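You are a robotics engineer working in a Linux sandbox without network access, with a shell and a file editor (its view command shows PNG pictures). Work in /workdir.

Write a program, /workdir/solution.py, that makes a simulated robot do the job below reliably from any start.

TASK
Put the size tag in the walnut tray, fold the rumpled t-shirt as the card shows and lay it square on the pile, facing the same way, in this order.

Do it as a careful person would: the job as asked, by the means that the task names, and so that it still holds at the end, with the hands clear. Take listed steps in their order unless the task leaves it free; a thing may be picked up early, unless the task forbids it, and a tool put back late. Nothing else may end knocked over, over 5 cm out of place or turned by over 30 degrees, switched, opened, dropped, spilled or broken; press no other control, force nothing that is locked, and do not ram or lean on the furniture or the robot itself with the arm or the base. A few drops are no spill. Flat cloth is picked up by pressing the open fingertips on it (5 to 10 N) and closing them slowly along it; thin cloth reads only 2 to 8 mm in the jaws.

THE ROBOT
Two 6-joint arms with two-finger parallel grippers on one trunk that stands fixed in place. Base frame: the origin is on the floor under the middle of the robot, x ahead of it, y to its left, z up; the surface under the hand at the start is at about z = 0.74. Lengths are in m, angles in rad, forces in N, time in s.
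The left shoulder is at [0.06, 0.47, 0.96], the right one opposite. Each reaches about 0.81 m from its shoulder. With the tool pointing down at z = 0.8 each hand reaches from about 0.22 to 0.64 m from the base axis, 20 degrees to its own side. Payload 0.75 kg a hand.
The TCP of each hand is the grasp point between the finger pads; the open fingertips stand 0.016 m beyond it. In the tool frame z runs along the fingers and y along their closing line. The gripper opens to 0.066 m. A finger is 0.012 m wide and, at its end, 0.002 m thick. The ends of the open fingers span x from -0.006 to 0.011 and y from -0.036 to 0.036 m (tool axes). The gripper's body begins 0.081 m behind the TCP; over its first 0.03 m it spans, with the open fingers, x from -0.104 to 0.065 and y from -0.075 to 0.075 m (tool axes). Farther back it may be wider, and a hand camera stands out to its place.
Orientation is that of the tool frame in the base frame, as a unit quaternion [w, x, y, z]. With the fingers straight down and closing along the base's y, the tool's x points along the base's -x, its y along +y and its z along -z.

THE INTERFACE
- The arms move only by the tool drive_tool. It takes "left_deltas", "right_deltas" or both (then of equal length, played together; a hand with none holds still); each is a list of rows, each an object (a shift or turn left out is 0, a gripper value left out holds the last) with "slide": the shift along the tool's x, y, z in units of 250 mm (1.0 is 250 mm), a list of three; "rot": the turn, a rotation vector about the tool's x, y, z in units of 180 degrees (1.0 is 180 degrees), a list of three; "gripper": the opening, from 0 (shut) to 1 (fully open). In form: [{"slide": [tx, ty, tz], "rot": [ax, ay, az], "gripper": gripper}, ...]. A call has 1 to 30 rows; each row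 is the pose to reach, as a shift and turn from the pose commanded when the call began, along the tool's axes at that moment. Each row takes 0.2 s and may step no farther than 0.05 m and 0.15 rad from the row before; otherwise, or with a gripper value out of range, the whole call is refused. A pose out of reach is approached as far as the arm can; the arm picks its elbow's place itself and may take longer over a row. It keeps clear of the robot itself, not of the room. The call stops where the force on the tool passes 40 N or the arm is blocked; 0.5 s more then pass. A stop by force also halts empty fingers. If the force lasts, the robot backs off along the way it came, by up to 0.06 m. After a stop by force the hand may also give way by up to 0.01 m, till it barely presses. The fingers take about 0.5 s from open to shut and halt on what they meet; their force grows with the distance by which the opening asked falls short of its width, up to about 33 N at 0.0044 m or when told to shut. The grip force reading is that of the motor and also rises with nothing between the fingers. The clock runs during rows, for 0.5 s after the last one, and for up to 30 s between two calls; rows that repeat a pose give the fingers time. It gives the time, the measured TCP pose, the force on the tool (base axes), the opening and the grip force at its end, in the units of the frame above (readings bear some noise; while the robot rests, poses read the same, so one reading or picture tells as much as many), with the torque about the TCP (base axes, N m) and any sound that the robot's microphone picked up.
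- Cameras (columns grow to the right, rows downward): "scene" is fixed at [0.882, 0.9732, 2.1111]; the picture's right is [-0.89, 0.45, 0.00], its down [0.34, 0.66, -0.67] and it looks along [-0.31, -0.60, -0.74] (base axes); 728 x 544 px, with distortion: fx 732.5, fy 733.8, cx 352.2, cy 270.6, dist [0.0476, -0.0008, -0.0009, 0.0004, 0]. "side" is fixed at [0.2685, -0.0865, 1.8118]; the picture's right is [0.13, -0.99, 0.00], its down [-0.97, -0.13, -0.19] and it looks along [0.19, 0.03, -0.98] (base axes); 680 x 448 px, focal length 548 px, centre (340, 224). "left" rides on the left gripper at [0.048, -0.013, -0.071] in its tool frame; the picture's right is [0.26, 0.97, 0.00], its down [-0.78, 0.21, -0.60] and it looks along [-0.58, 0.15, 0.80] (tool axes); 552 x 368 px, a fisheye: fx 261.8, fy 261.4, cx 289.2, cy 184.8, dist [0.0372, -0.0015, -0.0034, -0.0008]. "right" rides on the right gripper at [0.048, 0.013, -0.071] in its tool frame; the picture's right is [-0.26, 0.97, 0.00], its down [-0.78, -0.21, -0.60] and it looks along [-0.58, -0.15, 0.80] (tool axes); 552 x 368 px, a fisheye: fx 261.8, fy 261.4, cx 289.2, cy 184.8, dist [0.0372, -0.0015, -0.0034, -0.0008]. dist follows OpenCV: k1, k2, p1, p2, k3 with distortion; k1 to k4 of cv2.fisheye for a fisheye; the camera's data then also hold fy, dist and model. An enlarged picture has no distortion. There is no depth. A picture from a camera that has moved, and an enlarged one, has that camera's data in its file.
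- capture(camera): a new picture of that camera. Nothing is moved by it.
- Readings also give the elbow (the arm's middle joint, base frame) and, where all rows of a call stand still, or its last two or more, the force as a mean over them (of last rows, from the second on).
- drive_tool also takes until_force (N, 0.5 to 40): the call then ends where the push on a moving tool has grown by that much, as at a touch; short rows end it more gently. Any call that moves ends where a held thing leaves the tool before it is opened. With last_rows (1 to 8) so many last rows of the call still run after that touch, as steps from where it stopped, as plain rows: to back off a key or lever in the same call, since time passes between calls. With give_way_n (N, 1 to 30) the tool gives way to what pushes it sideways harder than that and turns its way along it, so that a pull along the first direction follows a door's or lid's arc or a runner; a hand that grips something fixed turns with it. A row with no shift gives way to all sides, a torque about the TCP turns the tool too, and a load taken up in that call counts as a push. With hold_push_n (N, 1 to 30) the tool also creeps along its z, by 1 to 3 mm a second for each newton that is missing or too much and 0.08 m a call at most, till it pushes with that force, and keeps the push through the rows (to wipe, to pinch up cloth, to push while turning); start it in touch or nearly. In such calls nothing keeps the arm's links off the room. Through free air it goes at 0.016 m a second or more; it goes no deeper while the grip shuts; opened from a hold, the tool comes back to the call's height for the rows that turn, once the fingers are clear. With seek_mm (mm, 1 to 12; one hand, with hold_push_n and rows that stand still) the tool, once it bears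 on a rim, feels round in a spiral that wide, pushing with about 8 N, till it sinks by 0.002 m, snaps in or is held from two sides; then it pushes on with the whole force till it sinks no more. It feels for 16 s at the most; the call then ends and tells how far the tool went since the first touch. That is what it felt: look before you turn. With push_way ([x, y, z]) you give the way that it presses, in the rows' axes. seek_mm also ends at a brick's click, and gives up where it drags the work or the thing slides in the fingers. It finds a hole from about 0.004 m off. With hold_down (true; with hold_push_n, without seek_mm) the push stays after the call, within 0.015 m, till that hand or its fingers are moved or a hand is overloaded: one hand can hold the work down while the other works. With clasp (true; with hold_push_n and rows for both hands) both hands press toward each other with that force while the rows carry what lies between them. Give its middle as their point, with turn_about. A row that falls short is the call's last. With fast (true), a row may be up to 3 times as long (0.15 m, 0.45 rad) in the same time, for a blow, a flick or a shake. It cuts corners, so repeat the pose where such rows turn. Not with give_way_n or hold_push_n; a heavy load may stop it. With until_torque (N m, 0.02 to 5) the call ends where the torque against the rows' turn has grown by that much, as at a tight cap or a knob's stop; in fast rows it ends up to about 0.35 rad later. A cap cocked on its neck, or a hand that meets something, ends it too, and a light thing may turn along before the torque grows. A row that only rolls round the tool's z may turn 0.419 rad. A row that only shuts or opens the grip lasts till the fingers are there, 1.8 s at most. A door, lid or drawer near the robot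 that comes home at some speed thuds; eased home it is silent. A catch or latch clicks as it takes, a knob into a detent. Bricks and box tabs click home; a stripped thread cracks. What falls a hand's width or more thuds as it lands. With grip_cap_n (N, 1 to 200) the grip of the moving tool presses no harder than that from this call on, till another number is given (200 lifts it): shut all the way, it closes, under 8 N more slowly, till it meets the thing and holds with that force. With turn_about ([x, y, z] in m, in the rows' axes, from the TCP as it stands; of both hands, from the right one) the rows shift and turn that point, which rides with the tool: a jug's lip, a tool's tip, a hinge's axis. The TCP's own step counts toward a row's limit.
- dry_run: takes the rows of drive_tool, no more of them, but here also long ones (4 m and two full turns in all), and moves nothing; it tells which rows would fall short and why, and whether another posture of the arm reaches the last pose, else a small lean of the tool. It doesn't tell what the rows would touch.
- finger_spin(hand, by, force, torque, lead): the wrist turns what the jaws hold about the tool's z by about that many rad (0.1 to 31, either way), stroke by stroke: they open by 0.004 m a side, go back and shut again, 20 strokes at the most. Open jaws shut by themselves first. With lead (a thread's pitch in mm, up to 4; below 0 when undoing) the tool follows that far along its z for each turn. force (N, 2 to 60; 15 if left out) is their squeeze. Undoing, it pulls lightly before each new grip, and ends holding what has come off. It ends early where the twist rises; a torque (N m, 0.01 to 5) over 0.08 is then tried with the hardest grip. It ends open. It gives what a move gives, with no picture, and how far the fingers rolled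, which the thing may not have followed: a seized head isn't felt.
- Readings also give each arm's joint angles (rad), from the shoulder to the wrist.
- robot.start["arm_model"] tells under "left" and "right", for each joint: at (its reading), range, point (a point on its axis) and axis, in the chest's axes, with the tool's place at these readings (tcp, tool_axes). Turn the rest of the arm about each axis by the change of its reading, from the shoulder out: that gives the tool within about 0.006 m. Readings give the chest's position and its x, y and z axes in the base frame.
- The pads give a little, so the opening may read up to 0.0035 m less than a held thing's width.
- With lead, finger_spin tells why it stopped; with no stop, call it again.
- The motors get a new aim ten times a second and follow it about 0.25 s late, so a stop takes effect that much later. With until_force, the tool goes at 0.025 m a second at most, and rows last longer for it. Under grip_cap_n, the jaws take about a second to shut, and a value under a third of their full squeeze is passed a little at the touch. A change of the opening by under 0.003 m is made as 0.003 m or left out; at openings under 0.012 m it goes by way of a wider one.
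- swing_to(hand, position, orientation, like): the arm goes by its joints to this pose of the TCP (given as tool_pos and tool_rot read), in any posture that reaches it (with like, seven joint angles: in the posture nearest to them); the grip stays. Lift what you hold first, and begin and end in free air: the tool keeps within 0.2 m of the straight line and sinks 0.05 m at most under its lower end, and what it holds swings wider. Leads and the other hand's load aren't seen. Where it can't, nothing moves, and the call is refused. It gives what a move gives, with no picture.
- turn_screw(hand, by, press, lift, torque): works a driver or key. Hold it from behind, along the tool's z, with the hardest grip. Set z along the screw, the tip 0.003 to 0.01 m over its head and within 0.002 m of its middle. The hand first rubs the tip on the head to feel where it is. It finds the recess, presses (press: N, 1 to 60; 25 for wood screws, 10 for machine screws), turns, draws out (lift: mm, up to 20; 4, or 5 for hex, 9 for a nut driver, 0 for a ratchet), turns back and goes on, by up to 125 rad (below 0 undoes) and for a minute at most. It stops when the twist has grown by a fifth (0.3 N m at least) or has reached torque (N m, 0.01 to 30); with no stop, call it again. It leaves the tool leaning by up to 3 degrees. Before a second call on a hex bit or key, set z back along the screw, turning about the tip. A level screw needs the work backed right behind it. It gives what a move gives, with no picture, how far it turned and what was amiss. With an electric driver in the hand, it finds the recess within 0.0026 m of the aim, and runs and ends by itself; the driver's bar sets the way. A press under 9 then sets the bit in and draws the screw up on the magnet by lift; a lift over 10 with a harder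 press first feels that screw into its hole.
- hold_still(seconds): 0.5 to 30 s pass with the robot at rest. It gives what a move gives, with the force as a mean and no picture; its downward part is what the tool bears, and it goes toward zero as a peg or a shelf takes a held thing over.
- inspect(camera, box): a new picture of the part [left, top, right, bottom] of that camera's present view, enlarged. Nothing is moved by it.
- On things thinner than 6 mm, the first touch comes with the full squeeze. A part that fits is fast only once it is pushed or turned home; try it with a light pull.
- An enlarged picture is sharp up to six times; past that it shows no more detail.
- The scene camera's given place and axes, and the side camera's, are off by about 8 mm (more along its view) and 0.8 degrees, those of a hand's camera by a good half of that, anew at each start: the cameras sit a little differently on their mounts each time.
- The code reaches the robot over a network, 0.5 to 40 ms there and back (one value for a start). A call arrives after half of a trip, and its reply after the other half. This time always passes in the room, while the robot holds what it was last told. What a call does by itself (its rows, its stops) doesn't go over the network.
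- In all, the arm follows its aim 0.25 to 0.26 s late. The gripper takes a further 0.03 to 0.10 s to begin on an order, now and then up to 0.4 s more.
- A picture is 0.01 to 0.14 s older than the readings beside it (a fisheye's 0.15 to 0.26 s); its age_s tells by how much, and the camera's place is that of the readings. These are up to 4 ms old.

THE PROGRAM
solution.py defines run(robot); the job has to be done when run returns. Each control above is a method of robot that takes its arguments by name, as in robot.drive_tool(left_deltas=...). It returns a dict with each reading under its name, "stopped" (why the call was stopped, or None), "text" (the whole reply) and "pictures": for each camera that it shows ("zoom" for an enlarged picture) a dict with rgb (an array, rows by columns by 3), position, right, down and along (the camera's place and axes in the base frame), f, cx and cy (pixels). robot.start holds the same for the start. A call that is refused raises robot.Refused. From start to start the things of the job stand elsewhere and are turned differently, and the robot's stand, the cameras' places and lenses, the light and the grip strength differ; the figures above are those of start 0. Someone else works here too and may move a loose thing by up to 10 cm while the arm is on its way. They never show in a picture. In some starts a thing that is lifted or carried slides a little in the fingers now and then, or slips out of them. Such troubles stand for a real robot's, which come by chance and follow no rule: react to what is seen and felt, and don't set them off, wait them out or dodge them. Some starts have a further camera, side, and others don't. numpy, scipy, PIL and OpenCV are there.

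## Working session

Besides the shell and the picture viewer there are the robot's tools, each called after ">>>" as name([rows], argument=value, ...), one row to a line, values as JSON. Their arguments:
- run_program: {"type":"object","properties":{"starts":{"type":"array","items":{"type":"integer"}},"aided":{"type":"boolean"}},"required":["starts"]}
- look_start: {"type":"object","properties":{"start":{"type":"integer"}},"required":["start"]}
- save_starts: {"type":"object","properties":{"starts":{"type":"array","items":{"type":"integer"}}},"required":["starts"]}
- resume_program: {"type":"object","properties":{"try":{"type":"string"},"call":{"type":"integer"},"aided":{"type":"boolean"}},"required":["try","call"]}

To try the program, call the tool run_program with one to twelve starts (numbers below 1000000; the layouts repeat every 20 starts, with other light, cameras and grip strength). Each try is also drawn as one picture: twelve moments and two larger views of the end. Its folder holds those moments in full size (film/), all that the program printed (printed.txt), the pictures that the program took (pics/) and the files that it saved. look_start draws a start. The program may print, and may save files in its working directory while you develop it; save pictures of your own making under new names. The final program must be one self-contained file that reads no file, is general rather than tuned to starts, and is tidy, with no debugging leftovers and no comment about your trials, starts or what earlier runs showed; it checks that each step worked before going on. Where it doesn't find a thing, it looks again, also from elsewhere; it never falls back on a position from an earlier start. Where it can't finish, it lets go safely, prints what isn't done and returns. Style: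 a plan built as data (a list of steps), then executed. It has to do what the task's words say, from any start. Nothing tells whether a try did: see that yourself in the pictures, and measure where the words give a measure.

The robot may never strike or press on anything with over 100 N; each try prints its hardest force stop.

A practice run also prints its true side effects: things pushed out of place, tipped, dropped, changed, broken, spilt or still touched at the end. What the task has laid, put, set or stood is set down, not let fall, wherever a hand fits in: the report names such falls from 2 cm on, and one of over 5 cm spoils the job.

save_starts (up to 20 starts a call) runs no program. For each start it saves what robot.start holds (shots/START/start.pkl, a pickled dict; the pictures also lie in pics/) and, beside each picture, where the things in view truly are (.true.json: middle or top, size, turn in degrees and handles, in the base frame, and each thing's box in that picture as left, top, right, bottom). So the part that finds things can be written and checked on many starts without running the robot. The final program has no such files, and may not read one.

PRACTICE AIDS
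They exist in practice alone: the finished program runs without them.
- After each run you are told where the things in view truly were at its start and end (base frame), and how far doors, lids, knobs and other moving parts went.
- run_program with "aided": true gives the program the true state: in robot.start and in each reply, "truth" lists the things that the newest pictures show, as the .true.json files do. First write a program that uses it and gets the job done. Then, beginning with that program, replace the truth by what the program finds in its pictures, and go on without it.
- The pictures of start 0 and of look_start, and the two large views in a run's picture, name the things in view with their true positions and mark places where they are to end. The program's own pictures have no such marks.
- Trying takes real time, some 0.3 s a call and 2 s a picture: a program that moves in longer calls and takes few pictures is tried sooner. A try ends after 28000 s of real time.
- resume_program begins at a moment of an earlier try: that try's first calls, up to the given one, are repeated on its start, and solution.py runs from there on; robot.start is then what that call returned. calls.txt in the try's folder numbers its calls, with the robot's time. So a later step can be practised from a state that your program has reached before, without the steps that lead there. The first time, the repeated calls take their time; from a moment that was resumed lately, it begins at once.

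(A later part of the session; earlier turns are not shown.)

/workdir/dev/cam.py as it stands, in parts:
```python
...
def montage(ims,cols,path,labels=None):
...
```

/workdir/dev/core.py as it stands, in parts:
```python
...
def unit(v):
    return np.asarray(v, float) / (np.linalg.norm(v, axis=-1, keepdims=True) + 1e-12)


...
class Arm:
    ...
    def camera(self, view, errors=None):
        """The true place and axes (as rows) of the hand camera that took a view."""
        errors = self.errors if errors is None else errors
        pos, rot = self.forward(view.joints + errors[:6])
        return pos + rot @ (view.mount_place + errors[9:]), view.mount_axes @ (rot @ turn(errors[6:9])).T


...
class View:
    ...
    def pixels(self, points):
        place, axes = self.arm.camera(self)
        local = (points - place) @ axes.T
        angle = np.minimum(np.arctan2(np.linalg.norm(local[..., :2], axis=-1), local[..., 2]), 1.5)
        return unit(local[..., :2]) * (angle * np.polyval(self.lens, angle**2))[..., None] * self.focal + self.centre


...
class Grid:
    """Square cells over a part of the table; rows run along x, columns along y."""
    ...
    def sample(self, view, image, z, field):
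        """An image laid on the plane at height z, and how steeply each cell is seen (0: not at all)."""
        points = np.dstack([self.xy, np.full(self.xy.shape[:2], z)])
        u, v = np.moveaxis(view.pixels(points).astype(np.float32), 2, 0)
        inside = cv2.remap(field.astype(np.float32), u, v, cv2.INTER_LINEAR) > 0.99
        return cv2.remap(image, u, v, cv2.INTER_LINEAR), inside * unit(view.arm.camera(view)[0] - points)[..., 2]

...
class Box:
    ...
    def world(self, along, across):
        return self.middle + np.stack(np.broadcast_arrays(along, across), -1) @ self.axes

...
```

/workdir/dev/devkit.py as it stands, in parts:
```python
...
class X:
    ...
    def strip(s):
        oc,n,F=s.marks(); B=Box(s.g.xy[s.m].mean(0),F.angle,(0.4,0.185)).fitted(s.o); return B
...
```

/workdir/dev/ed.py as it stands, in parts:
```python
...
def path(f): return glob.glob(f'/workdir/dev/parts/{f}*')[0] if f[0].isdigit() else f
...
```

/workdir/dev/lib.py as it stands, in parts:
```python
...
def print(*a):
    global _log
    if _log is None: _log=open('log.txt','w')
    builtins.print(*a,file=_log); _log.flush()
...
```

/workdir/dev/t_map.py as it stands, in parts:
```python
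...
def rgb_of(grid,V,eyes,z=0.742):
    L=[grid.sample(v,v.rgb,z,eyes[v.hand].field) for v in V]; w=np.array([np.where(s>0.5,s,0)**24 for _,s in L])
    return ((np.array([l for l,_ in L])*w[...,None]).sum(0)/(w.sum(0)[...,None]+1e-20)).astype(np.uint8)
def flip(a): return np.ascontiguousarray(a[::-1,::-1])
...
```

```bash
cd /workdir/dev; cat > dig.py <<'E'
import sys,re
def clean(l):
    l=l.replace('array','').replace('np.float64','').replace('np.float32','').replace(', [0. 0.]','').replace(', [0.208 0.18 ]','').replace(', [0.09 0.04]','').replace(', [0.13 0.13]','')
    l=re.sub(r'-?\d*\.\d{4,}(e-?\d+)?',lambda m:'%.3f'%float(m[0]),l); l=re.sub(r"[()\[\]{}',:]|Box|Shirt",' ',l); return re.sub(r'\s+',' ',re.sub(r'(?<!\d)0\.','.',l)).strip()
def digest(r,steps):
    out=[]; st=None
    for l in open(f'/workdir/runs/{r}/log.txt'):
        if l.startswith('step'): st=l.split()[1]
        if steps and st not in steps: continue
        if l.startswith('step'): out.append(f'\n {st}@{float(l.split()[2]):.0f}')
        elif l.startswith('result'): out.append('OK' if 'True' in l else 'FAIL')
        elif l.startswith('pinch'): out.append('p'+'/'.join(str(round(float(v)*1000,1)) for v in re.findall(r"': \(([\d.]+),",l)))
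        elif l.startswith('draped'): out.append('d'+('' if 'True' in l else '!')+'/'.join(str(round(float(v)*1000,1)) for v in re.search(r'\[(.*?)\]',l)[1].split(',')))
        elif l.startswith('see'):
            a,t=l.split('| truth')
            if 'own' in t: t='top '+re.search(r'top ([\d.]+)',t)[1]
            out.append(clean(a[4:]+'T '+t.replace('yaw','').replace('tilt 0','')))
        elif l.startswith('tag score'): out.append('s'+l.split()[-1])
        elif l.startswith(('  note','  STOP')): out.append('<'+l.strip()[:120]+'>')
        elif l.startswith('push '): out.append(clean(l.split('goal')[0]))
        elif l.startswith(('press','poses','corners','real')): pass
        else: out.append(clean(l))
    print(r,' '.join(out))
if __name__=='__main__':
    for k in sys.argv[3:]: digest(f'{sys.argv[1]}_start{k}',[] if sys.argv[2]=='all' else sys.argv[2].split(','))
E
python3 dig.py 023 spread,hem,side,lay 100 102 103 104 105 106 109 116 117 115 | cut -c1-330
```

```text
023_start100 
 spread@104 shirt .16 .03 None None v05_spread T top .823 p2.5/3.2 d2.5/3.0 shirt .94 .05 .317 -.070 -167.0 -.363 .277 .001 -11 -6 -10 -33 -88 v06_spread T top .77 OK 
 hem@132 p2.5/2.5 d2.5/2.5 shirt .89 .09 .327 -.003 -178.5 -.195 -.028 .001 8 26 24 22 21 v07_hem T top .778 OK 
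 side@156 seam -.1 -.034 -.180 p3.5/8.3 p3.7 p6.5 d3.5/7.7 shirt .93 .04 .357 .038 -81.6 -.202 -.056 .005 5 27 25 24 20 v08_side T top .782 OK 
 lay@236 shirt .95 .04 .357 .040 -82.1 -.201 -.053 .005 6 29 24 22 19 v11_lay T top .782 pile .425 -.119 -15.5 .211 .18 .521 -.147 -15.6 .96 v11_lay T .428 -.121 .771 -106.0 .437 -.128 .75 -106.0 seam .083 -.034 -.186 p4.0/6.5 d3.5/5.0 laid .94 .07 .527 -.141 -16.6 narrow .005 .010 -1.043 .030 v12_lay T top .827 FAIL 
 lay@275 seam .083 -.034 -.186 p3.5/2.2 p0.0/0.0 p0.0/0.0 d0.0/0.0 laid .93 .03 .523 -.147 -19.0 narrow .002 .007 -3.377 .042 v13_lay T top .82 FAIL
023_start102 
 spread@87 shirt .17 .10 None None v04_spread T top .843 p2.2/6.1 d2.1/3.2 shirt .95 .04 .363 .030 -177.1 -.310 -.016 .002 -2 -2 -10 -21 -33 v05_spread T top .778 OK 
 hem@130 p3.7/3.4 d3.6/3.4 shirt .95 .05 .337 .048 179.8 -.195 -.004 .002 28 32 27 25 21 v06_hem T top .769 OK 
 side@153 seam -.1 -.034 -.179 p6.9/5.0 d6.5/4.0 shirt .94 .04 .358 .028 -86.0 -.198 -.019 .001 17 33 30 28 27 v07_side T top .77 OK 
 lay@209 shirt .95 .04 .357 .029 -86.9 -.197 -.031 .002 19 31 28 27 24 v10_lay T top .77 pile .395 -.111 -9.6 .21 .182 .494 -.128 -8.3 .96 v10_lay T .395 -.118 .771 -99.0 .403 -.128 .75 -100.0 seam .083 -.034 -.181 p6.1/6.3 d4.6/5.1 laid .95 .02 .494 -.121 -8.2 narrow -.002 .006 .107 .026 v11_lay T top .821 OK
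023_start103 
 spread@101 shirt .25 .16 None None v05_spread T top .843 <STOPPED drive_tool 114.4 stopped in row 1 (right hand): the force on the tool passed its limit at 44 N (the readings are> p3.1/2.6 d2.9/2.4 shirt .93 .06 .309 -.002 -169.4 -.372 .145 .002 -10 -5 -12 -23 -46 v06_spread T top .775 OK 
 hem@131 p2.2/1.7 <STOPPED drive_tool 144.3 stopped in row 4 (left hand): the held thing left the tool; the commanded pose is now the measu> d!1.0/1.7 shirt .92 .06 .322 -.01 -163.9 -.357 .444 .002 -10 -5 -18 -32 -52 v07_hem T top .781 FAIL 
 spread@156 p4.1/3.4 d3.6/2.6 shirt .95 .06 .186 .064 179.5 -.420 -.006 .002 -10 -13 -14 -26 -34 v08_spread T top .767 OK 
 hem@187 p2.4/3.1 d2.4/2.4 shirt .94 .04 .339 .062 179.3 -.196 -.011 .002 19 18 7 3 -2 v09_hem T top .78 OK 
 side@210 seam -.1 -.034 -.176 p5.3/6.0 d4.8/4.3 shirt .93 .03 .350 .009 -89.5 -.201 -.021 .004 -17 28 19 15 13 v10_side T top .773 OK 
 lay@282 shirt .94 .04 .349 .009 -89.5 -.201 -.027 .003 -18 10 19 15 11 v14_lay T top .773 pile .387 -.120 -17.8 .213 .183 .482 -.150 -16.3 .96 v14_lay T .392 -.117 .771 -106.0 .404 -.124 .75 -106.0 seam .083 -.034 -.186 p4.3/6.5 d3.6/5.3 laid .89 .09 .476 -.150 -19.2 narrow -.006 .004 -2.899 .014 v15_lay T top .818 OK
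023_start104 
 spread@100 shirt .48 .98 None None v05_spread T top .843 p2.7/3.6 d2.4/2.9 shirt .94 .06 .357 -.061 -168.8 -.369 .130 .002 -9 -4 -10 -23 -47 v06_spread T top .773 FAIL 
 spread@132 p4.4/2.6 d3.7/2.3 shirt .93 .03 .282 .004 177.2 -.421 -.039 .002 -8 -22 -40 -53 -56 v07_spread T top .771 OK 
 hem@161 p2.3/3.7 d2.2/3.1 shirt .89 .05 .378 -.013 -175.5 -.197 -.042 .001 30 31 20 16 13 v08_hem T top .776 OK 
 side@184 seam -.1 -.034 -.175 p4.5/6.0 d3.6/5.6 shirt .91 .04 .382 .014 -90.9 -.202 -.046 .003 9 22 13 9 4 v09_side T top .777 OK 
 lay@254 shirt .93 .04 .378 .014 -92.3 -.203 -.074 .002 0 15 1 7 2 v14_lay T top .777 pile .483 -.105 -18.8 .211 .185 .578 -.135 -15.9 .96 v14_lay T .488 -.114 .771 -107.0 .497 -.119 .75 -109.0 seam .083 -.034 -.190 p7.3/7.4 d5.0/6.3 laid .91 .13 .587 -.124 -14.8 narrow .005 .010 1.061 .022 v15_lay T top .829 OK
023_start105 
 spread@96 shirt .54 .89 None None v05_spread T top .843 p2.4/4.8 d2.4/3.6 shirt .93 .02 .344 -.076 -166.3 -.343 .175 .002 -9 -8 -24 -31 -40 v06_spread T top .771 OK 
 hem@133 p1.6/1.6 d1.6/1.2 shirt .95 .07 .326 .013 177.3 -.202 -.062 .001 -2 18 9 4 -3 v07_hem T top .775 OK 
 side@153 seam -.1 -.034 -.178 p6.4/6.8 d4.8/5.6 shirt .95 .04 .352 .027 -90.5 -.205 -.099 .003 1 10 5 3 -3 v08_side T top .775 OK 
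 lay@234 shirt .95 .04 .352 .028 -91.0 -.204 -.103 .003 4 10 5 1 -4 v12_lay T top .775 pile .389 -.116 -18.1 .208 .177 .483 -.147 -17.9 .96 v12_lay T .393 -.121 .771 -108.0 .404 -.128 .75 -108.0 seam .083 -.034 -.192 p4.8/5.6 d3.6/5.6 laid .92 .03 .483 -.150 -21.6 narrow .001 .005 -3.719 .023 v13_lay T top .826 OK
023_start106 
 spread@107 shirt .19 .09 None None v05_spread T top .843 p2.7/3.5 d2.3/3.1 shirt .93 .04 .278 -.061 -169.9 -.362 .199 .002 -9 -7 -17 -38 -50 v06_spread T top .771 OK 
 hem@133 p2.3/2.7 d2.3/2.7 shirt .94 .04 .332 -.005 -176.0 -.200 -.033 .001 23 24 20 19 15 v07_hem T top .777 OK 
 side@156 seam -.1 -.034 -.180 p5.1/6.2 d4.7/5.5 shirt .93 .05 .365 .029 -87.4 -.206 -.065 .003 26 26 12 6 -7 v08_side T top .771 OK 
 lay@214 shirt .94 .05 .363 .031 -88.1 -.205 -.082 .002 29 23 14 6 -6 v11_lay T top .771 pile .417 -.112 -16.1 .21 .183 .513 -.140 -14.9 .96 v11_lay T .423 -.117 .771 -105.0 .432 -.124 .75 -105.0 seam .083 -.034 -.191 p3.1/4.3 p7.0 d3.5/3.5 laid .94 .07 .508 -.143 -20.5 narrow -.004 .007 -5.584 .032 v12_lay T top .811 FAIL 
 lay@260 seam .083 -.034 -.191 p1.6/4.3 p0.0 p0.0 d0.0/3.9 laid .68 .13 .518 -.140 -3.7 -.196 .018 .004 -3 34 25 21 16 .007 -.020 11.252 .067 v13_lay T top .862 FAIL
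023_start109 
 spread@82 shirt .14 .04 None None v04_spread T top .843 p2.6/2.9 d2.3/2.9 shirt .94 .03 .358 -.046 -170.4 -.368 .224 .001 -9 -6 -12 -24 -40 v05_spread T top .77 OK 
 hem@111 p2.6/3.2 d2.6/3.2 shirt .94 .04 .372 -.003 -178.0 -.199 -.019 .002 14 27 24 20 15 v06_hem T top .775 OK 
 side@134 seam -.1 -.034 -.180 p6.1/7.0 d4.6/6.4 shirt .93 .04 .387 .016 -89.3 -.201 -.048 .003 3 14 -1 -3 -2 v07_side T top .774 OK 
 lay@207 shirt .94 .05 .385 .017 -90.2 -.201 -.053 .002 9 15 1 -1 -3 v13_lay T top .774 pile .492 -.123 -26.0 .21 .181 .581 -.166 -25.3 .96 v13_lay T .496 -.124 .771 -115.0 .507 -.13 .75 -116.0 seam .083 -.034 -.186 p4.3/6.1 d3.8/5.2 laid .92 .06 .589 -.158 -24.4 narrow .004 .009 .857 .027 v14_lay T top .813 OK
023_start116 
 spread@108 shirt .15 .02 None None v05_spread T top .843 p4.0/3.4 d3.4/3.1 shirt .94 .04 .290 -.083 -167.3 -.356 .211 .002 -11 -5 -16 -28 -51 v06_spread T top .772 OK 
 hem@147 p3.6/2.3 d3.4/2.2 shirt .95 .06 .334 .012 176.4 -.201 -.008 .001 17 16 9 6 2 v07_hem T top .781 OK 
 side@171 seam -.1 -.034 -.181 p5.5/6.0 d4.2/5.4 shirt .94 .04 .358 .015 -88.8 -.204 -.056 .002 8 16 10 6 -1 v08_side T top .768 OK 
 lay@231 shirt .94 .03 .357 .016 -89.7 -.205 -.075 .003 8 16 9 4 -3 v11_lay T top .768 pile .438 -.128 -16.0 .208 .177 .533 -.156 -15.8 .96 v11_lay T .433 -.131 .771 -106.0 .442 -.138 .75 -106.0 seam .083 -.034 -.190 p5.0/6.2 d4.0/5.4 laid .91 .11 .529 -.157 -19.6 narrow -.003 .005 -3.716 .026 v12_lay T top .829 OK
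023_start117 
 spread@92 shirt .12 .01 None None v05_spread T top .843 p2.6/3.3 d2.2/3.0 shirt .94 .03 .332 -.087 -165.3 -.357 .218 .001 -10 -5 -24 -41 -73 v06_spread T top .773 FAIL 
 spread@127 p3.0/3.0 d3.0/2.6 shirt .93 .04 .241 .011 -179.9 -.412 -.022 .002 -4 -10 -16 -22 -31 v07_spread T top .766 OK 
 hem@156 p3.0/3.7 d3.0/3.3 shirt .95 .05 .335 -.001 179.2 -.208 -.048 .001 9 2 -6 -7 -10 v08_hem T top .77 OK 
 side@179 seam -.1 -.034 -.184 p4.4/5.2 d4.1/4.4 shirt .94 .05 .362 .025 -87.8 -.207 -.078 .005 7 2 -3 -10 -14 v09_side T top .767 OK 
 lay@256 shirt .95 .04 .361 .025 -88.4 -.207 -.080 .005 8 2 -4 -11 -15 v13_lay T top .767 pile .390 -.115 -18.1 .212 .179 .485 -.145 -17.6 .96 v13_lay T .395 -.114 .771 -108.0 .406 -.121 .75 -109.0 seam .083 -.034 -.195 p4.8/5.9 d4.1/5.6 laid .89 .10 .477 -.147 -21.9 narrow -.006 .005 -4.342 .022 v14_lay T top .827 OK
023_start115 
 spread@134 shirt .48 .99 None None v07_spread T top .843 p2.0/5.8 d2.0/5.2 shirt .93 .10 .260 .007 -170.9 -.359 .053 .001 -10 -5 -7 -16 -38 v08_spread T top .775 OK 
 hem@172 p2.9/2.9 d2.6/2.9 shirt .94 .05 .327 .064 -179.4 -.203 -.037 .002 22 23 20 16 12 v09_hem T top .776 OK 
 side@194 seam -.1 -.034 -.181 p3.5/6.4 p4.6 d4.3/3.5 shirt .94 .03 .352 .025 -88.6 -.204 -.030 .003 10 34 32 28 25 v10_side T top .778 OK 
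 lay@279 shirt .95 .02 .351 .026 -89.2 -.203 -.036 .003 4 14 27 23 19 v14_lay T top .778 pile .385 -.108 -20.3 .211 .185 .480 -.142 -18.2 .96 v14_lay T .387 -.113 .771 -109.0 .397 -.12 .75 -108.0 seam .083 -.034 -.186 p3.5/5.8 p4.6 d4.3/4.6 laid .94 .03 .479 -.143 -20.4 narrow . .004 -2.179 .033 v15_lay T top .82 FAIL 
 lay@324 seam .083 -.034 -.186 p3.8/2.9 p3.2/2.0 p4.6/2.0 d3.5/2.0 laid .85 .19 .461 -.149 -28.3 -.212 .162 .006 28 26 -4 -17 -27 -.014 .008 -10.140 .041 v16_lay T top .834 FAIL
```

```bash
cd /workdir/dev; cat > sh2.py <<'E'
"""sheets of the saved views of bench runs"""
import pickle,glob,sys,os,numpy as np,cv2,core as C
from cam import montage
from t_map import rgb_of,flip,pix
def load(f):
    V,T=pickle.load(open(f,'rb'))
    for v in V: v.rgb=cv2.imdecode(v.rgb,1)
    return V,T
_E={}
def eyes_of(r):
    if r not in _E:
        f=f'/workdir/runs/{r}/eyes.pk'
        if not os.path.exists(f):
            V,T=load(glob.glob(f'/workdir/runs/{r}/v01_*.pkl')[0]); pickle.dump({h:C.Eye([v for v in V if v.hand==h]) for h in C.HANDS},open(f,'wb'))
        _E[r]=pickle.load(open(f,'rb'))
    return _E[r]
def files(r,names): return [f for f in sorted(glob.glob(f'/workdir/runs/{r}/v*.pkl')) if any(n in os.path.basename(f) for n in names)]
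def bright(im): return np.clip(im.astype(float)**0.85*2.6,0,255).astype(np.uint8)
def tile(r,f,g=None,z=0.745):
    V,T=load(f); g=g or C.Grid((0.17,0.72),(-0.28,0.3),0.0022); return bright(flip(rgb_of(g,V,eyes_of(r),z)))
def rows(run,ks,names,cols,g=None,z=0.745,pad=True):
    ims=[];lab=[]
    for k in ks:
        r=f'{run}_start{k}'; F=files(r,names)
        for f in F: ims.append(tile(r,f,g,z)); lab.append(f'{k} {os.path.basename(f)[1:-4]}')
        while pad and len(ims)%cols: ims.append(np.zeros((4,4,3),np.uint8)); lab.append('')
    montage(ims,cols,'/workdir/v/a.png',lab)
def rectified(v,c,size=0.17,n=330):
    place,axes=v.arm.camera(v); d=C.unit(c-place); r=C.unit(np.cross(d,[0,0,1])); u=np.cross(d,r); a,b=np.meshgrid(np.linspace(-size,size,n),np.linspace(-size*.85,size*.85,int(n*.85)))
    p=v.pixels(c+a[...,None]*r+b[...,None]*u).astype(np.float32); return bright(cv2.remap(v.rgb,p[...,0],p[...,1],cv2.INTER_CUBIC))
def packets(run,ks,which=('lay',),cols=6):
    """each look at the packet on the pile, from above in the top shirt's true frame"""
    ims=[];lab=[]
    for k in ks:
        r=f'{run}_start{k}'
        for f in files(r,which):
            V,T=load(f)
            if 'shirt' not in T or np.linalg.norm(np.subtract(T['shirt']['centre'],T['top']['centre'])[:2])>0.09: continue
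            B=C.Box(T['top']['centre'][:2],np.radians(T['top']['yaw']+90),(0.229,0.189)); g=C.Grid((-0.16,0.16),(-0.15,0.15),0.0011); g.xy=B.world(g.xy[...,0],g.xy[...,1])
            V=sorted(V,key=lambda v:-g.sample(v,v.rgb,0.795,eyes_of(r)[v.hand].field)[1][40:-40,40:-40].mean())[:1]
            ims.append(bright(flip(rgb_of(g,V,eyes_of(r),0.795)))); lab.append(f"{k} {os.path.basename(f)[1:-4]} {T['shirt']['top_z']}")
    montage(ims,cols,'/workdir/v/a.png',lab)
if __name__=='__main__':
    if sys.argv[2]=='packets': packets(sys.argv[1],sys.argv[3:])
    else: rows(sys.argv[1],sys.argv[4:],sys.argv[2].split(','),int(sys.argv[3]))
E
python3 sh2.py 023 packets 100 102 103 104 105 106 109 114 115 116 117 118
```

```text
(no output)
```

View /workdir/v/a.png

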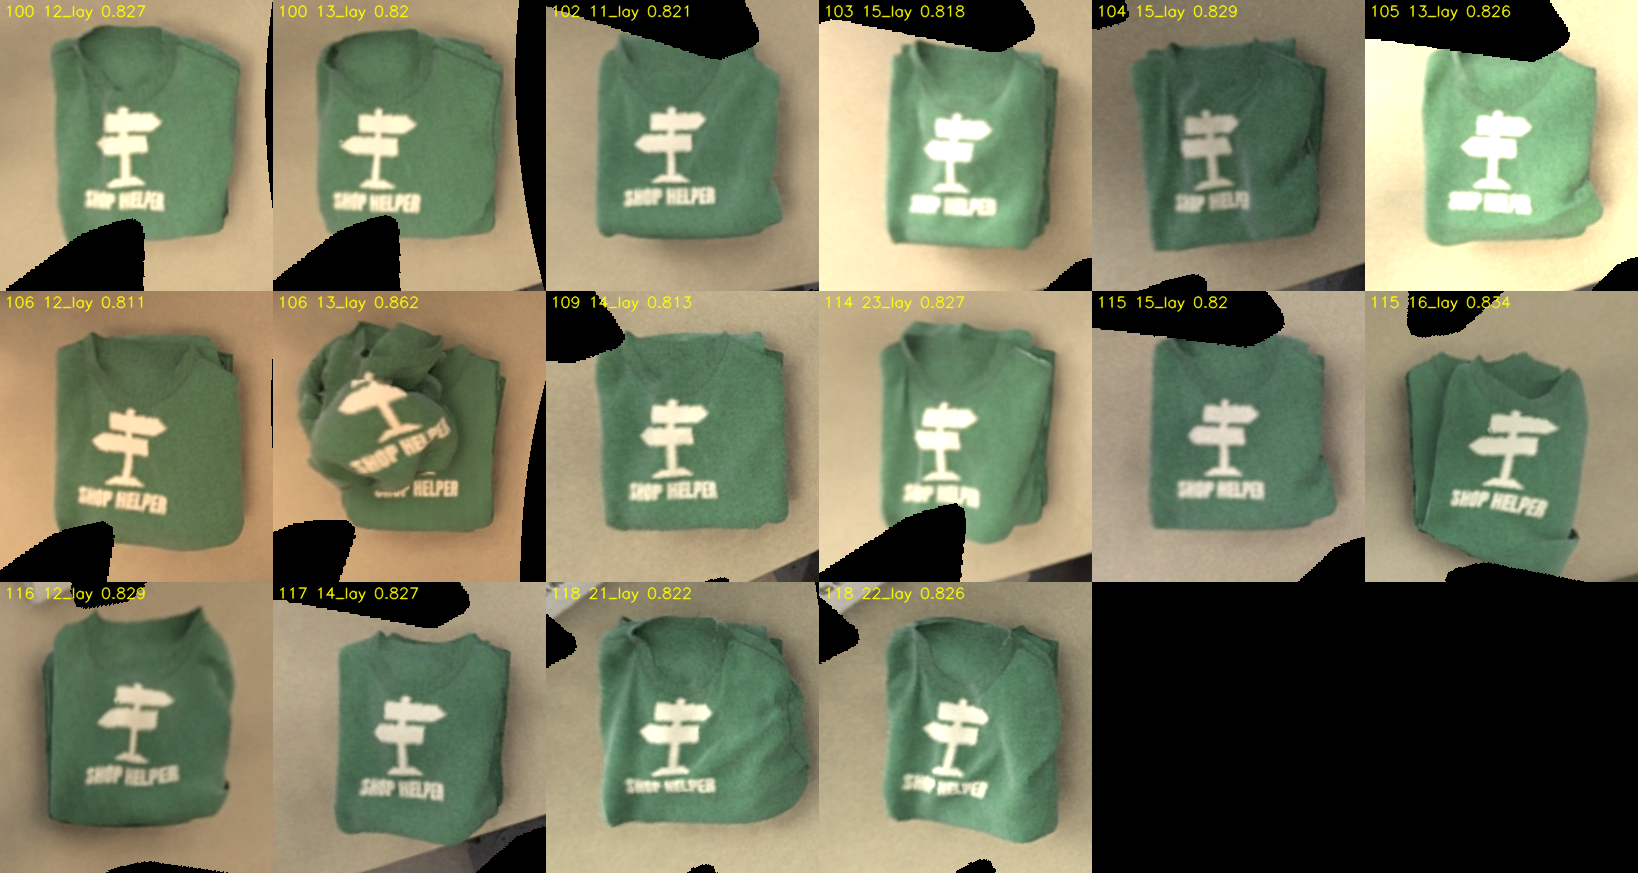

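```bash
cd /workdir/dev; ls; wc -l parts/*; cat parts/60_things.py
```

```text
__pycache__
ba.py
ba2.py
bench.py
body.pkl
brief.py
build.py
cam.py
core.py
core_023.py
devkit.py
dig.py
ed.py
exp015.py
exp018.py
exp019.py
exp020.py
exp021.py
exp022.py
final.py
lib.py
looks.py
mock.py
obl.py
old_50_cloth.py
parts
parts_022
sh2.py
show.py
t_b.py
t_b2.py
t_b3.py
t_b4.py
t_body.py
t_body2.py
t_cal.py
t_cal2.py
t_cal3.py
t_field.py
t_find.py
t_heap.py
t_look.py
t_map.py
t_p.py
t_plan.py
t_print.py
t_r.py
t_reach.py
t_room.py
t_room2.py
t_tag.py
t_z.py
tops.py
world.py
  168 parts/10_geometry.py
  100 parts/20_views.py
   88 parts/30_map.py
  146 parts/35_find.py
   98 parts/36_shirt.py
  162 parts/40_body.py
  103 parts/50_cloth.py
  156 parts/55_scene.py
  268 parts/60_things.py
  145 parts/70_fold.py
   73 parts/80_plan.py
    4 parts/99_dev.py
 1511 total
# ---------------------------------------------------------------- the tag and the tray

CARRYING = TABLE + 0.145


def grasps(body, hand, box, z, grip):
    """Poses that close across a box, for each lean and either way round, and their cost: infinite where they don't fit."""
    flip, lean = (a.ravel() for a in np.meshgrid((0, np.pi), np.arange(-0.7, 0.75, 0.1)))
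    bearing = body.arms[hand].bearing(box.middle)
    swing = wrap(box.angle + flip - bearing)
    poses = level(box.middle, z, bearing + swing, lean)
    fits = body.fits(hand, poses, grip) & body.arms[hand].reaches(shifted(poses, -0.012 * UP)) & (np.abs(swing) < 2.4)
    return poses, np.where(fits, np.abs(lean) + 0.15 * np.abs(swing), np.inf)


def transfer(body, hand, start, start_z, goals, goal_z, grip):
    """The best poses for taking a box and putting it at one of some goals, and that goal; or None."""
    takes, effort = grasps(body, hand, start, start_z, grip)
    best = (np.inf, None)
    for goal in goals:
        puts, cost = grasps(body, hand, goal, goal_z, grip)
        i = (cost + effort).argmin()
        if (cost + effort)[i] < best[0]:
            best = ((cost + effort)[i], (takes[i], puts[i], goal))
    return best[1]


def tag_transfer(scene, hand, tag, goals):
    return transfer(scene.body, hand, tag, scene.support(tag.middle) + 0.003, goals, scene.support(goals[0].middle) + 0.001, 1.0)


def in_tray(scene):
    return [scene.tag.moved(scene.tray.middle, scene.tray.angle + k * np.pi / 2) for k in range(4)]


def hand_for_tray(scene, tag):
    return next((hand for hand in HANDS if tag_transfer(scene, hand, tag, in_tray(scene))), None)


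def carry_tag(scene, hand, goals):
    body = scene.body
    take, _, _ = tag_transfer(scene, hand, scene.tag, goals)
    body.alone(hand, backed(take, 0.1), 1.0)
    tag = scene.tag_in([body.view(hand)], scene.tag.middle, 0.03)
    TRACE("see", "hover", tag)
    if tag and not tag.near(scene.tag, 0.02, 0.3, np.pi):
        raise Failed("the size tag has been moved")
    take, put, goal = tag_transfer(scene, hand, tag or scene.tag, goals) or tag_transfer(scene, hand, scene.tag, goals)
    scene.tag_set_down = False
    if not (body.arrive(hand, take) and body.set_grip([hand], 0.0) and 0.012 < body.opening(hand) < 0.046):
        body.let_go([hand], 1.0)
        raise Failed("the size tag was missed")
    TRACE("took", hand, body.opening(hand), body.pose(hand) - take)
    scene.tag = goal
    held = body.move({hand: [raised(take, CARRYING), raised(put, CARRYING)]}, step=0.04) and body.opening(hand) > 0.012
    if body.opening(hand) > 0.012:
        scene.tag_set_down = body.arrive(hand, put) and held and body.opening(hand) > 0.012
    TRACE("put", hand, body.opening(hand), body.pose(hand) - put, body.state[hand + "_force"])
    body.let_go([hand], 0.9)


def free_spots(scene):
    """Places and headings for the tag on the bare table between the arms, the best first."""
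    grid = Grid((0.28, 0.58), (-0.24, 0.24), 0.01)
    taken = np.zeros(grid.xy.shape[:2], np.uint8)
    cv2.fillPoly(taken, [np.int32((scene.heap - grid.origin)[:, ::-1] / grid.cell + 0.5)], 1)
    gaps = [grid.distance(taken > 0), scene.pile.distance(grid.xy), scene.tray.distance(grid.xy), grid.xy[..., 0] - scene.edge]
    far = np.max([np.linalg.norm(grid.xy - arm.shoulder[:2], axis=2) for arm in scene.body.arms.values()], axis=0)
    spots = []
    for angle in np.arange(0, np.pi, np.pi / 6):
        rim = np.vstack([Box((0, 0), angle, size).rim() for size in (TAG_SIZE, (0.02, 0.09))])
        room = grid.read(np.min(gaps, axis=0), grid.xy[:, :, None] + rim).min(-1)
        good = (room > 0.004) & (far < 0.7)
        spots += [(cost, xy, angle) for cost, xy in zip((np.maximum(far, 0.6) - 3 * np.minimum(room, 0.025))[good], grid.xy[good])]
    return [Box(xy, angle, TAG_SIZE) for _, xy, angle in sorted(spots, key=lambda spot: spot[0])]


def pass_tag(scene):
    """Where no hand reaches both the tag and the tray, one lays the tag out for the other."""
    if hand_for_tray(scene, scene.tag):
        return
    hand = "left" if scene.tag.middle[1] > 0 else "right"
    for spot in free_spots(scene)[:600]:
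        goals = [spot, spot.moved(spot.middle, spot.angle + np.pi)]
        if tag_transfer(scene, hand, scene.tag, goals) and hand_for_tray(scene, spot):
            TRACE("spot", spot)
            return carry_tag(scene, hand, goals)
    raise Failed("there is no free spot for the size tag")


def tag_within_reach(scene):
    scene.see_tag()
    return hand_for_tray(scene, scene.tag) is not None


def stow_tag(scene):
    hand = hand_for_tray(scene, scene.tag)
    if hand is None:
        raise Failed("the size tag lies out of reach")
    carry_tag(scene, hand, in_tray(scene))


def tag_stowed(scene):
    views = scene.close_up(scene.tray.middle, TRAY_RIM)
    scene.see_tray(views)
    scene.see_tag(views)
    return scene.tag_set_down and scene.tray.distance(scene.tag.rim()).max() < -0.002


def slide_tray(scene, goal):
    """Takes the tray by a wall that the tag leaves free, and slides it over the table."""
    body, tray = scene.body, scene.tray
    options = []
    for angle in tray.angle + np.arange(4) * np.pi / 2:
        wall = Box(tray.middle + (TRAY_SIZE[0] / 2 - 0.004) * way(angle + np.pi / 2), angle, (0.02, 0.04))
        poses = transfer(body, "left", wall, TRAY_FLOOR + 0.004, [wall.moved(wall.middle + goal - tray.middle)], TRAY_FLOOR + 0.004, 0.45)
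        if poses:
            options.append((max(0.035 - scene.tag.distance(wall.middle), 0) + 0.01 * np.linalg.norm(poses[0][4:]), poses))
    if not options:
        raise Failed("the tray lies out of reach")
    take, put, _ = min(options, key=lambda option: option[0])[1]
    body.alone("left", shifted(take, 0.12 * UP), 0.45)
    if body.arrive("left", take) and body.set_grip(["left"], 0.0) and 0.002 < body.opening("left") < 0.014:
        TRACE("took", "tray", body.opening("left"), body.pose("left") - take)
        body.move({"left": [body.aim("left") + put - take]}, step=0.025)
        scene.tag, scene.tray = scene.tag.moved(scene.tag.middle + goal - tray.middle), tray.moved(goal)
    TRACE("put", "tray", body.opening("left"), body.pose("left") - put, body.state["left_force"])
    body.let_go(["left"], 0.45)


def tray_in_way(scene):
    """How far the tray reaches into the place where the shirt is folded."""
    return max(scene.middle() + 0.245, 0.29) - scene.tray.rim()[:, 1].min()


def move_tray_aside(scene):
    if tray_in_way(scene) > 0:
        scene.homes.setdefault("tray", scene.tray)
        x, y = scene.tray.middle
        slide_tray(scene, vec(np.clip(x, 0.38, 0.5), min(y + tray_in_way(scene) + 0.025, scene.left_end - 0.07)))


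def tray_aside(scene):
    if "tray" in scene.homes:
        scene.see_tray()
    return tray_in_way(scene) < 0.005


def move_tray_back(scene):
    if "tray" in scene.homes:
        views = scene.close_up(scene.tray.middle, TRAY_RIM)
        scene.see_tray(views)
        scene.tag = scene.tag_in(views, scene.tray.middle, 0.05) or scene.tag
        slide_tray(scene, scene.homes["tray"].middle)


def tray_back(scene):
    scene.see_tray()
    return scene.tray.near(scene.homes.get("tray", scene.tray), 0.025, 0.35)


# ---------------------------------------------------------------- the pile


def strokes(pile, goal):
    """Pushes that bring the pile nearer its goal: the pile's poses on the way, the fingertips' places and their headings."""
    shift, turning = goal.middle - pile.middle, wrap(goal.angle - pile.angle)
    for side, most in product(range(4), (0.5, 0.2)):
        facing, depth, margin = pile.angle + side * np.pi / 2, PILE_SIZE[side % 2] / 2, PILE_SIZE[1 - side % 2] / 2 - 0.045
        forward = shift @ way(facing)
        if forward < 0.008:
            continue
        spin = np.clip(turning, -4.5 * forward, 4.5 * forward)
        wanted = wrap(heading(shift) - facing - spin / 2)
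        slant = np.clip(wanted, -most, most)  # so far friction carries the pile sideways; the rest is steered, in a bow
        bow = np.clip((wanted - slant) * np.pi / 2, *vec(-1, 1) * (4.5 * forward - abs(spin)) / np.pi)
        parts = np.linspace(0, 1, 2 + int(forward / 0.02))
        turns = spin * parts + bow * np.sin(np.pi * parts)
        track = np.cumsum([(0, 0)] + [way(facing + slant + t) for t in (turns[1:] + turns[:-1]) / 2], axis=0)
        piles = [pile.moved(pile.middle + xy, pile.angle + t) for xy, t in zip(track * (shift @ track[-1]) / (track[-1] @ track[-1]), turns)]
        beside = np.clip(-depth * np.tan(slant) - 0.005 * spin / forward, -margin, margin)
        yield piles, np.array([Box(p.middle, facing + t).world(-depth, beside) for p, t in zip(piles, turns)]), facing + turns


Push = namedtuple("Push", "cost hand poses facings end")


def pushes(body, pile, goal):
    """The best push for each hand and each side of the pile; its cost is mostly what it leaves of the way."""
    best = {}
    for (piles, places, facings), hand, lean, flip in product(strokes(pile, goal), HANDS, (0.0, 0.1, 0.2, 0.35, 0.55, 0.8), (0, 1)):
        bearing = body.arms[hand].bearing(places[0])
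        yaws = facings - facings[0] + bearing + wrap(facings[0] + flip * np.pi - bearing)
        poses = level(places, TABLE + 0.009, yaws, lean * (1 - 2 * flip))
        fits = body.fits(hand, poses, 1.0) & body.arms[hand].reaches(shifted(poses, -0.008 * UP))
        count, key = np.argmin(np.r_[fits, False]), (hand, facings[0])
        if count > 1:
            end = piles[count - 1]
            cost = np.linalg.norm(goal.middle - end.middle) + 0.1 * abs(wrap(goal.angle - end.angle)) + 0.03 * abs(lean - 0.35) + 0.003 * flip
            start = body.eased(hand, shifted(poses[0], -0.035 * way(facings[0])), 1.0) if key not in best or cost < best[key].cost else None
            if start is not None:
                best[key] = Push(cost, hand, np.vstack([start, poses[:count]]), facings[:count], end)
    return sorted(best.values(), key=lambda push: push.cost)


def best_push(body, pile, goal):
    """The push that gets there, or else the one after which a second gets nearest."""
    options = pushes(body, pile, goal)
    if not options:
        raise Failed("the pile lies out of reach")
    if options[0].cost < 0.03:
        return options[0]
    return min(options, key=lambda push: 0.1 * push.cost + min(p.cost for p in [push] + pushes(body, push.end, goal)))


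def push_pile(scene, goal):
    """One push with the open fingertips, low against the pile's side."""
    body = scene.body
    body.room.pop("pile", None)
    _, hand, poses, facings, end = best_push(body, scene.pile, goal)
    TRACE("push", hand, scene.pile, "to", end, "goal", goal, poses[1], poses[-1])
    body.alone(hand, raised(poses[0], CARRYING), 1.0)
    if body.arrive(hand, poses[0]):
        body.move({hand: list(shifted(poses[1:], (body.aim(hand)[2] - poses[0][2]) * UP))}, step=0.03)
        scene.pile = end
    TRACE("pushed", body.pose(hand) - poses[-1], body.state[hand + "_force"])
    away = shifted(body.aim(hand), -0.025 * way(facings[-1]))
    body.move({hand: [away, raised(away, CARRYING)]})


def stretch_to(scene, pile):
    """How far the left hand has to reach to lay the shirt on the pile there."""
    return np.linalg.norm(pile.world(-0.094, -0.115) - scene.body.arms["left"].shoulder[:2])


def laying_place(scene):
    """Where both hands can lay the shirt on the pile, as far as may be from the shirt."""
    places = (Box((max(0.405, scene.edge + 0.125), y), -0.3, PILE_SIZE) for y in np.arange(-0.2, 0.1, 0.002))
    return next(place for place in places if stretch_to(scene, place) < 0.708)


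def fetch_pile(scene):
    if "pile" not in scene.homes:
        frame = scene.see_pile()
        if frame and abs(wrap(frame.angle - scene.pile.angle)) > np.pi / 2:
            scene.pile = scene.pile.moved(scene.pile.middle, wrap(scene.pile.angle + np.pi))
        scene.homes["pile"] = scene.pile
    push_pile(scene, laying_place(scene))


def pile_fetched(scene):
    scene.see_pile()
    if stretch_to(scene, scene.pile) > 0.732 or not scene.pile.near(laying_place(scene), 0.055, 0.25):
        return False
    frame = scene.shirt and scene.shirt.frame
    return not frame or pinch_poses(scene.body, seam_spots(frame, SECOND_SIDE, (-0.034, -0.187)), TABLE, 0.72) is not None


def return_pile(scene):
    if "pile" in scene.homes:
        push_pile(scene, scene.homes["pile"])


def pile_back(scene):
    scene.see_pile()
    return scene.pile.near(scene.homes.get("pile", scene.pile), 0.024, 0.25)
```

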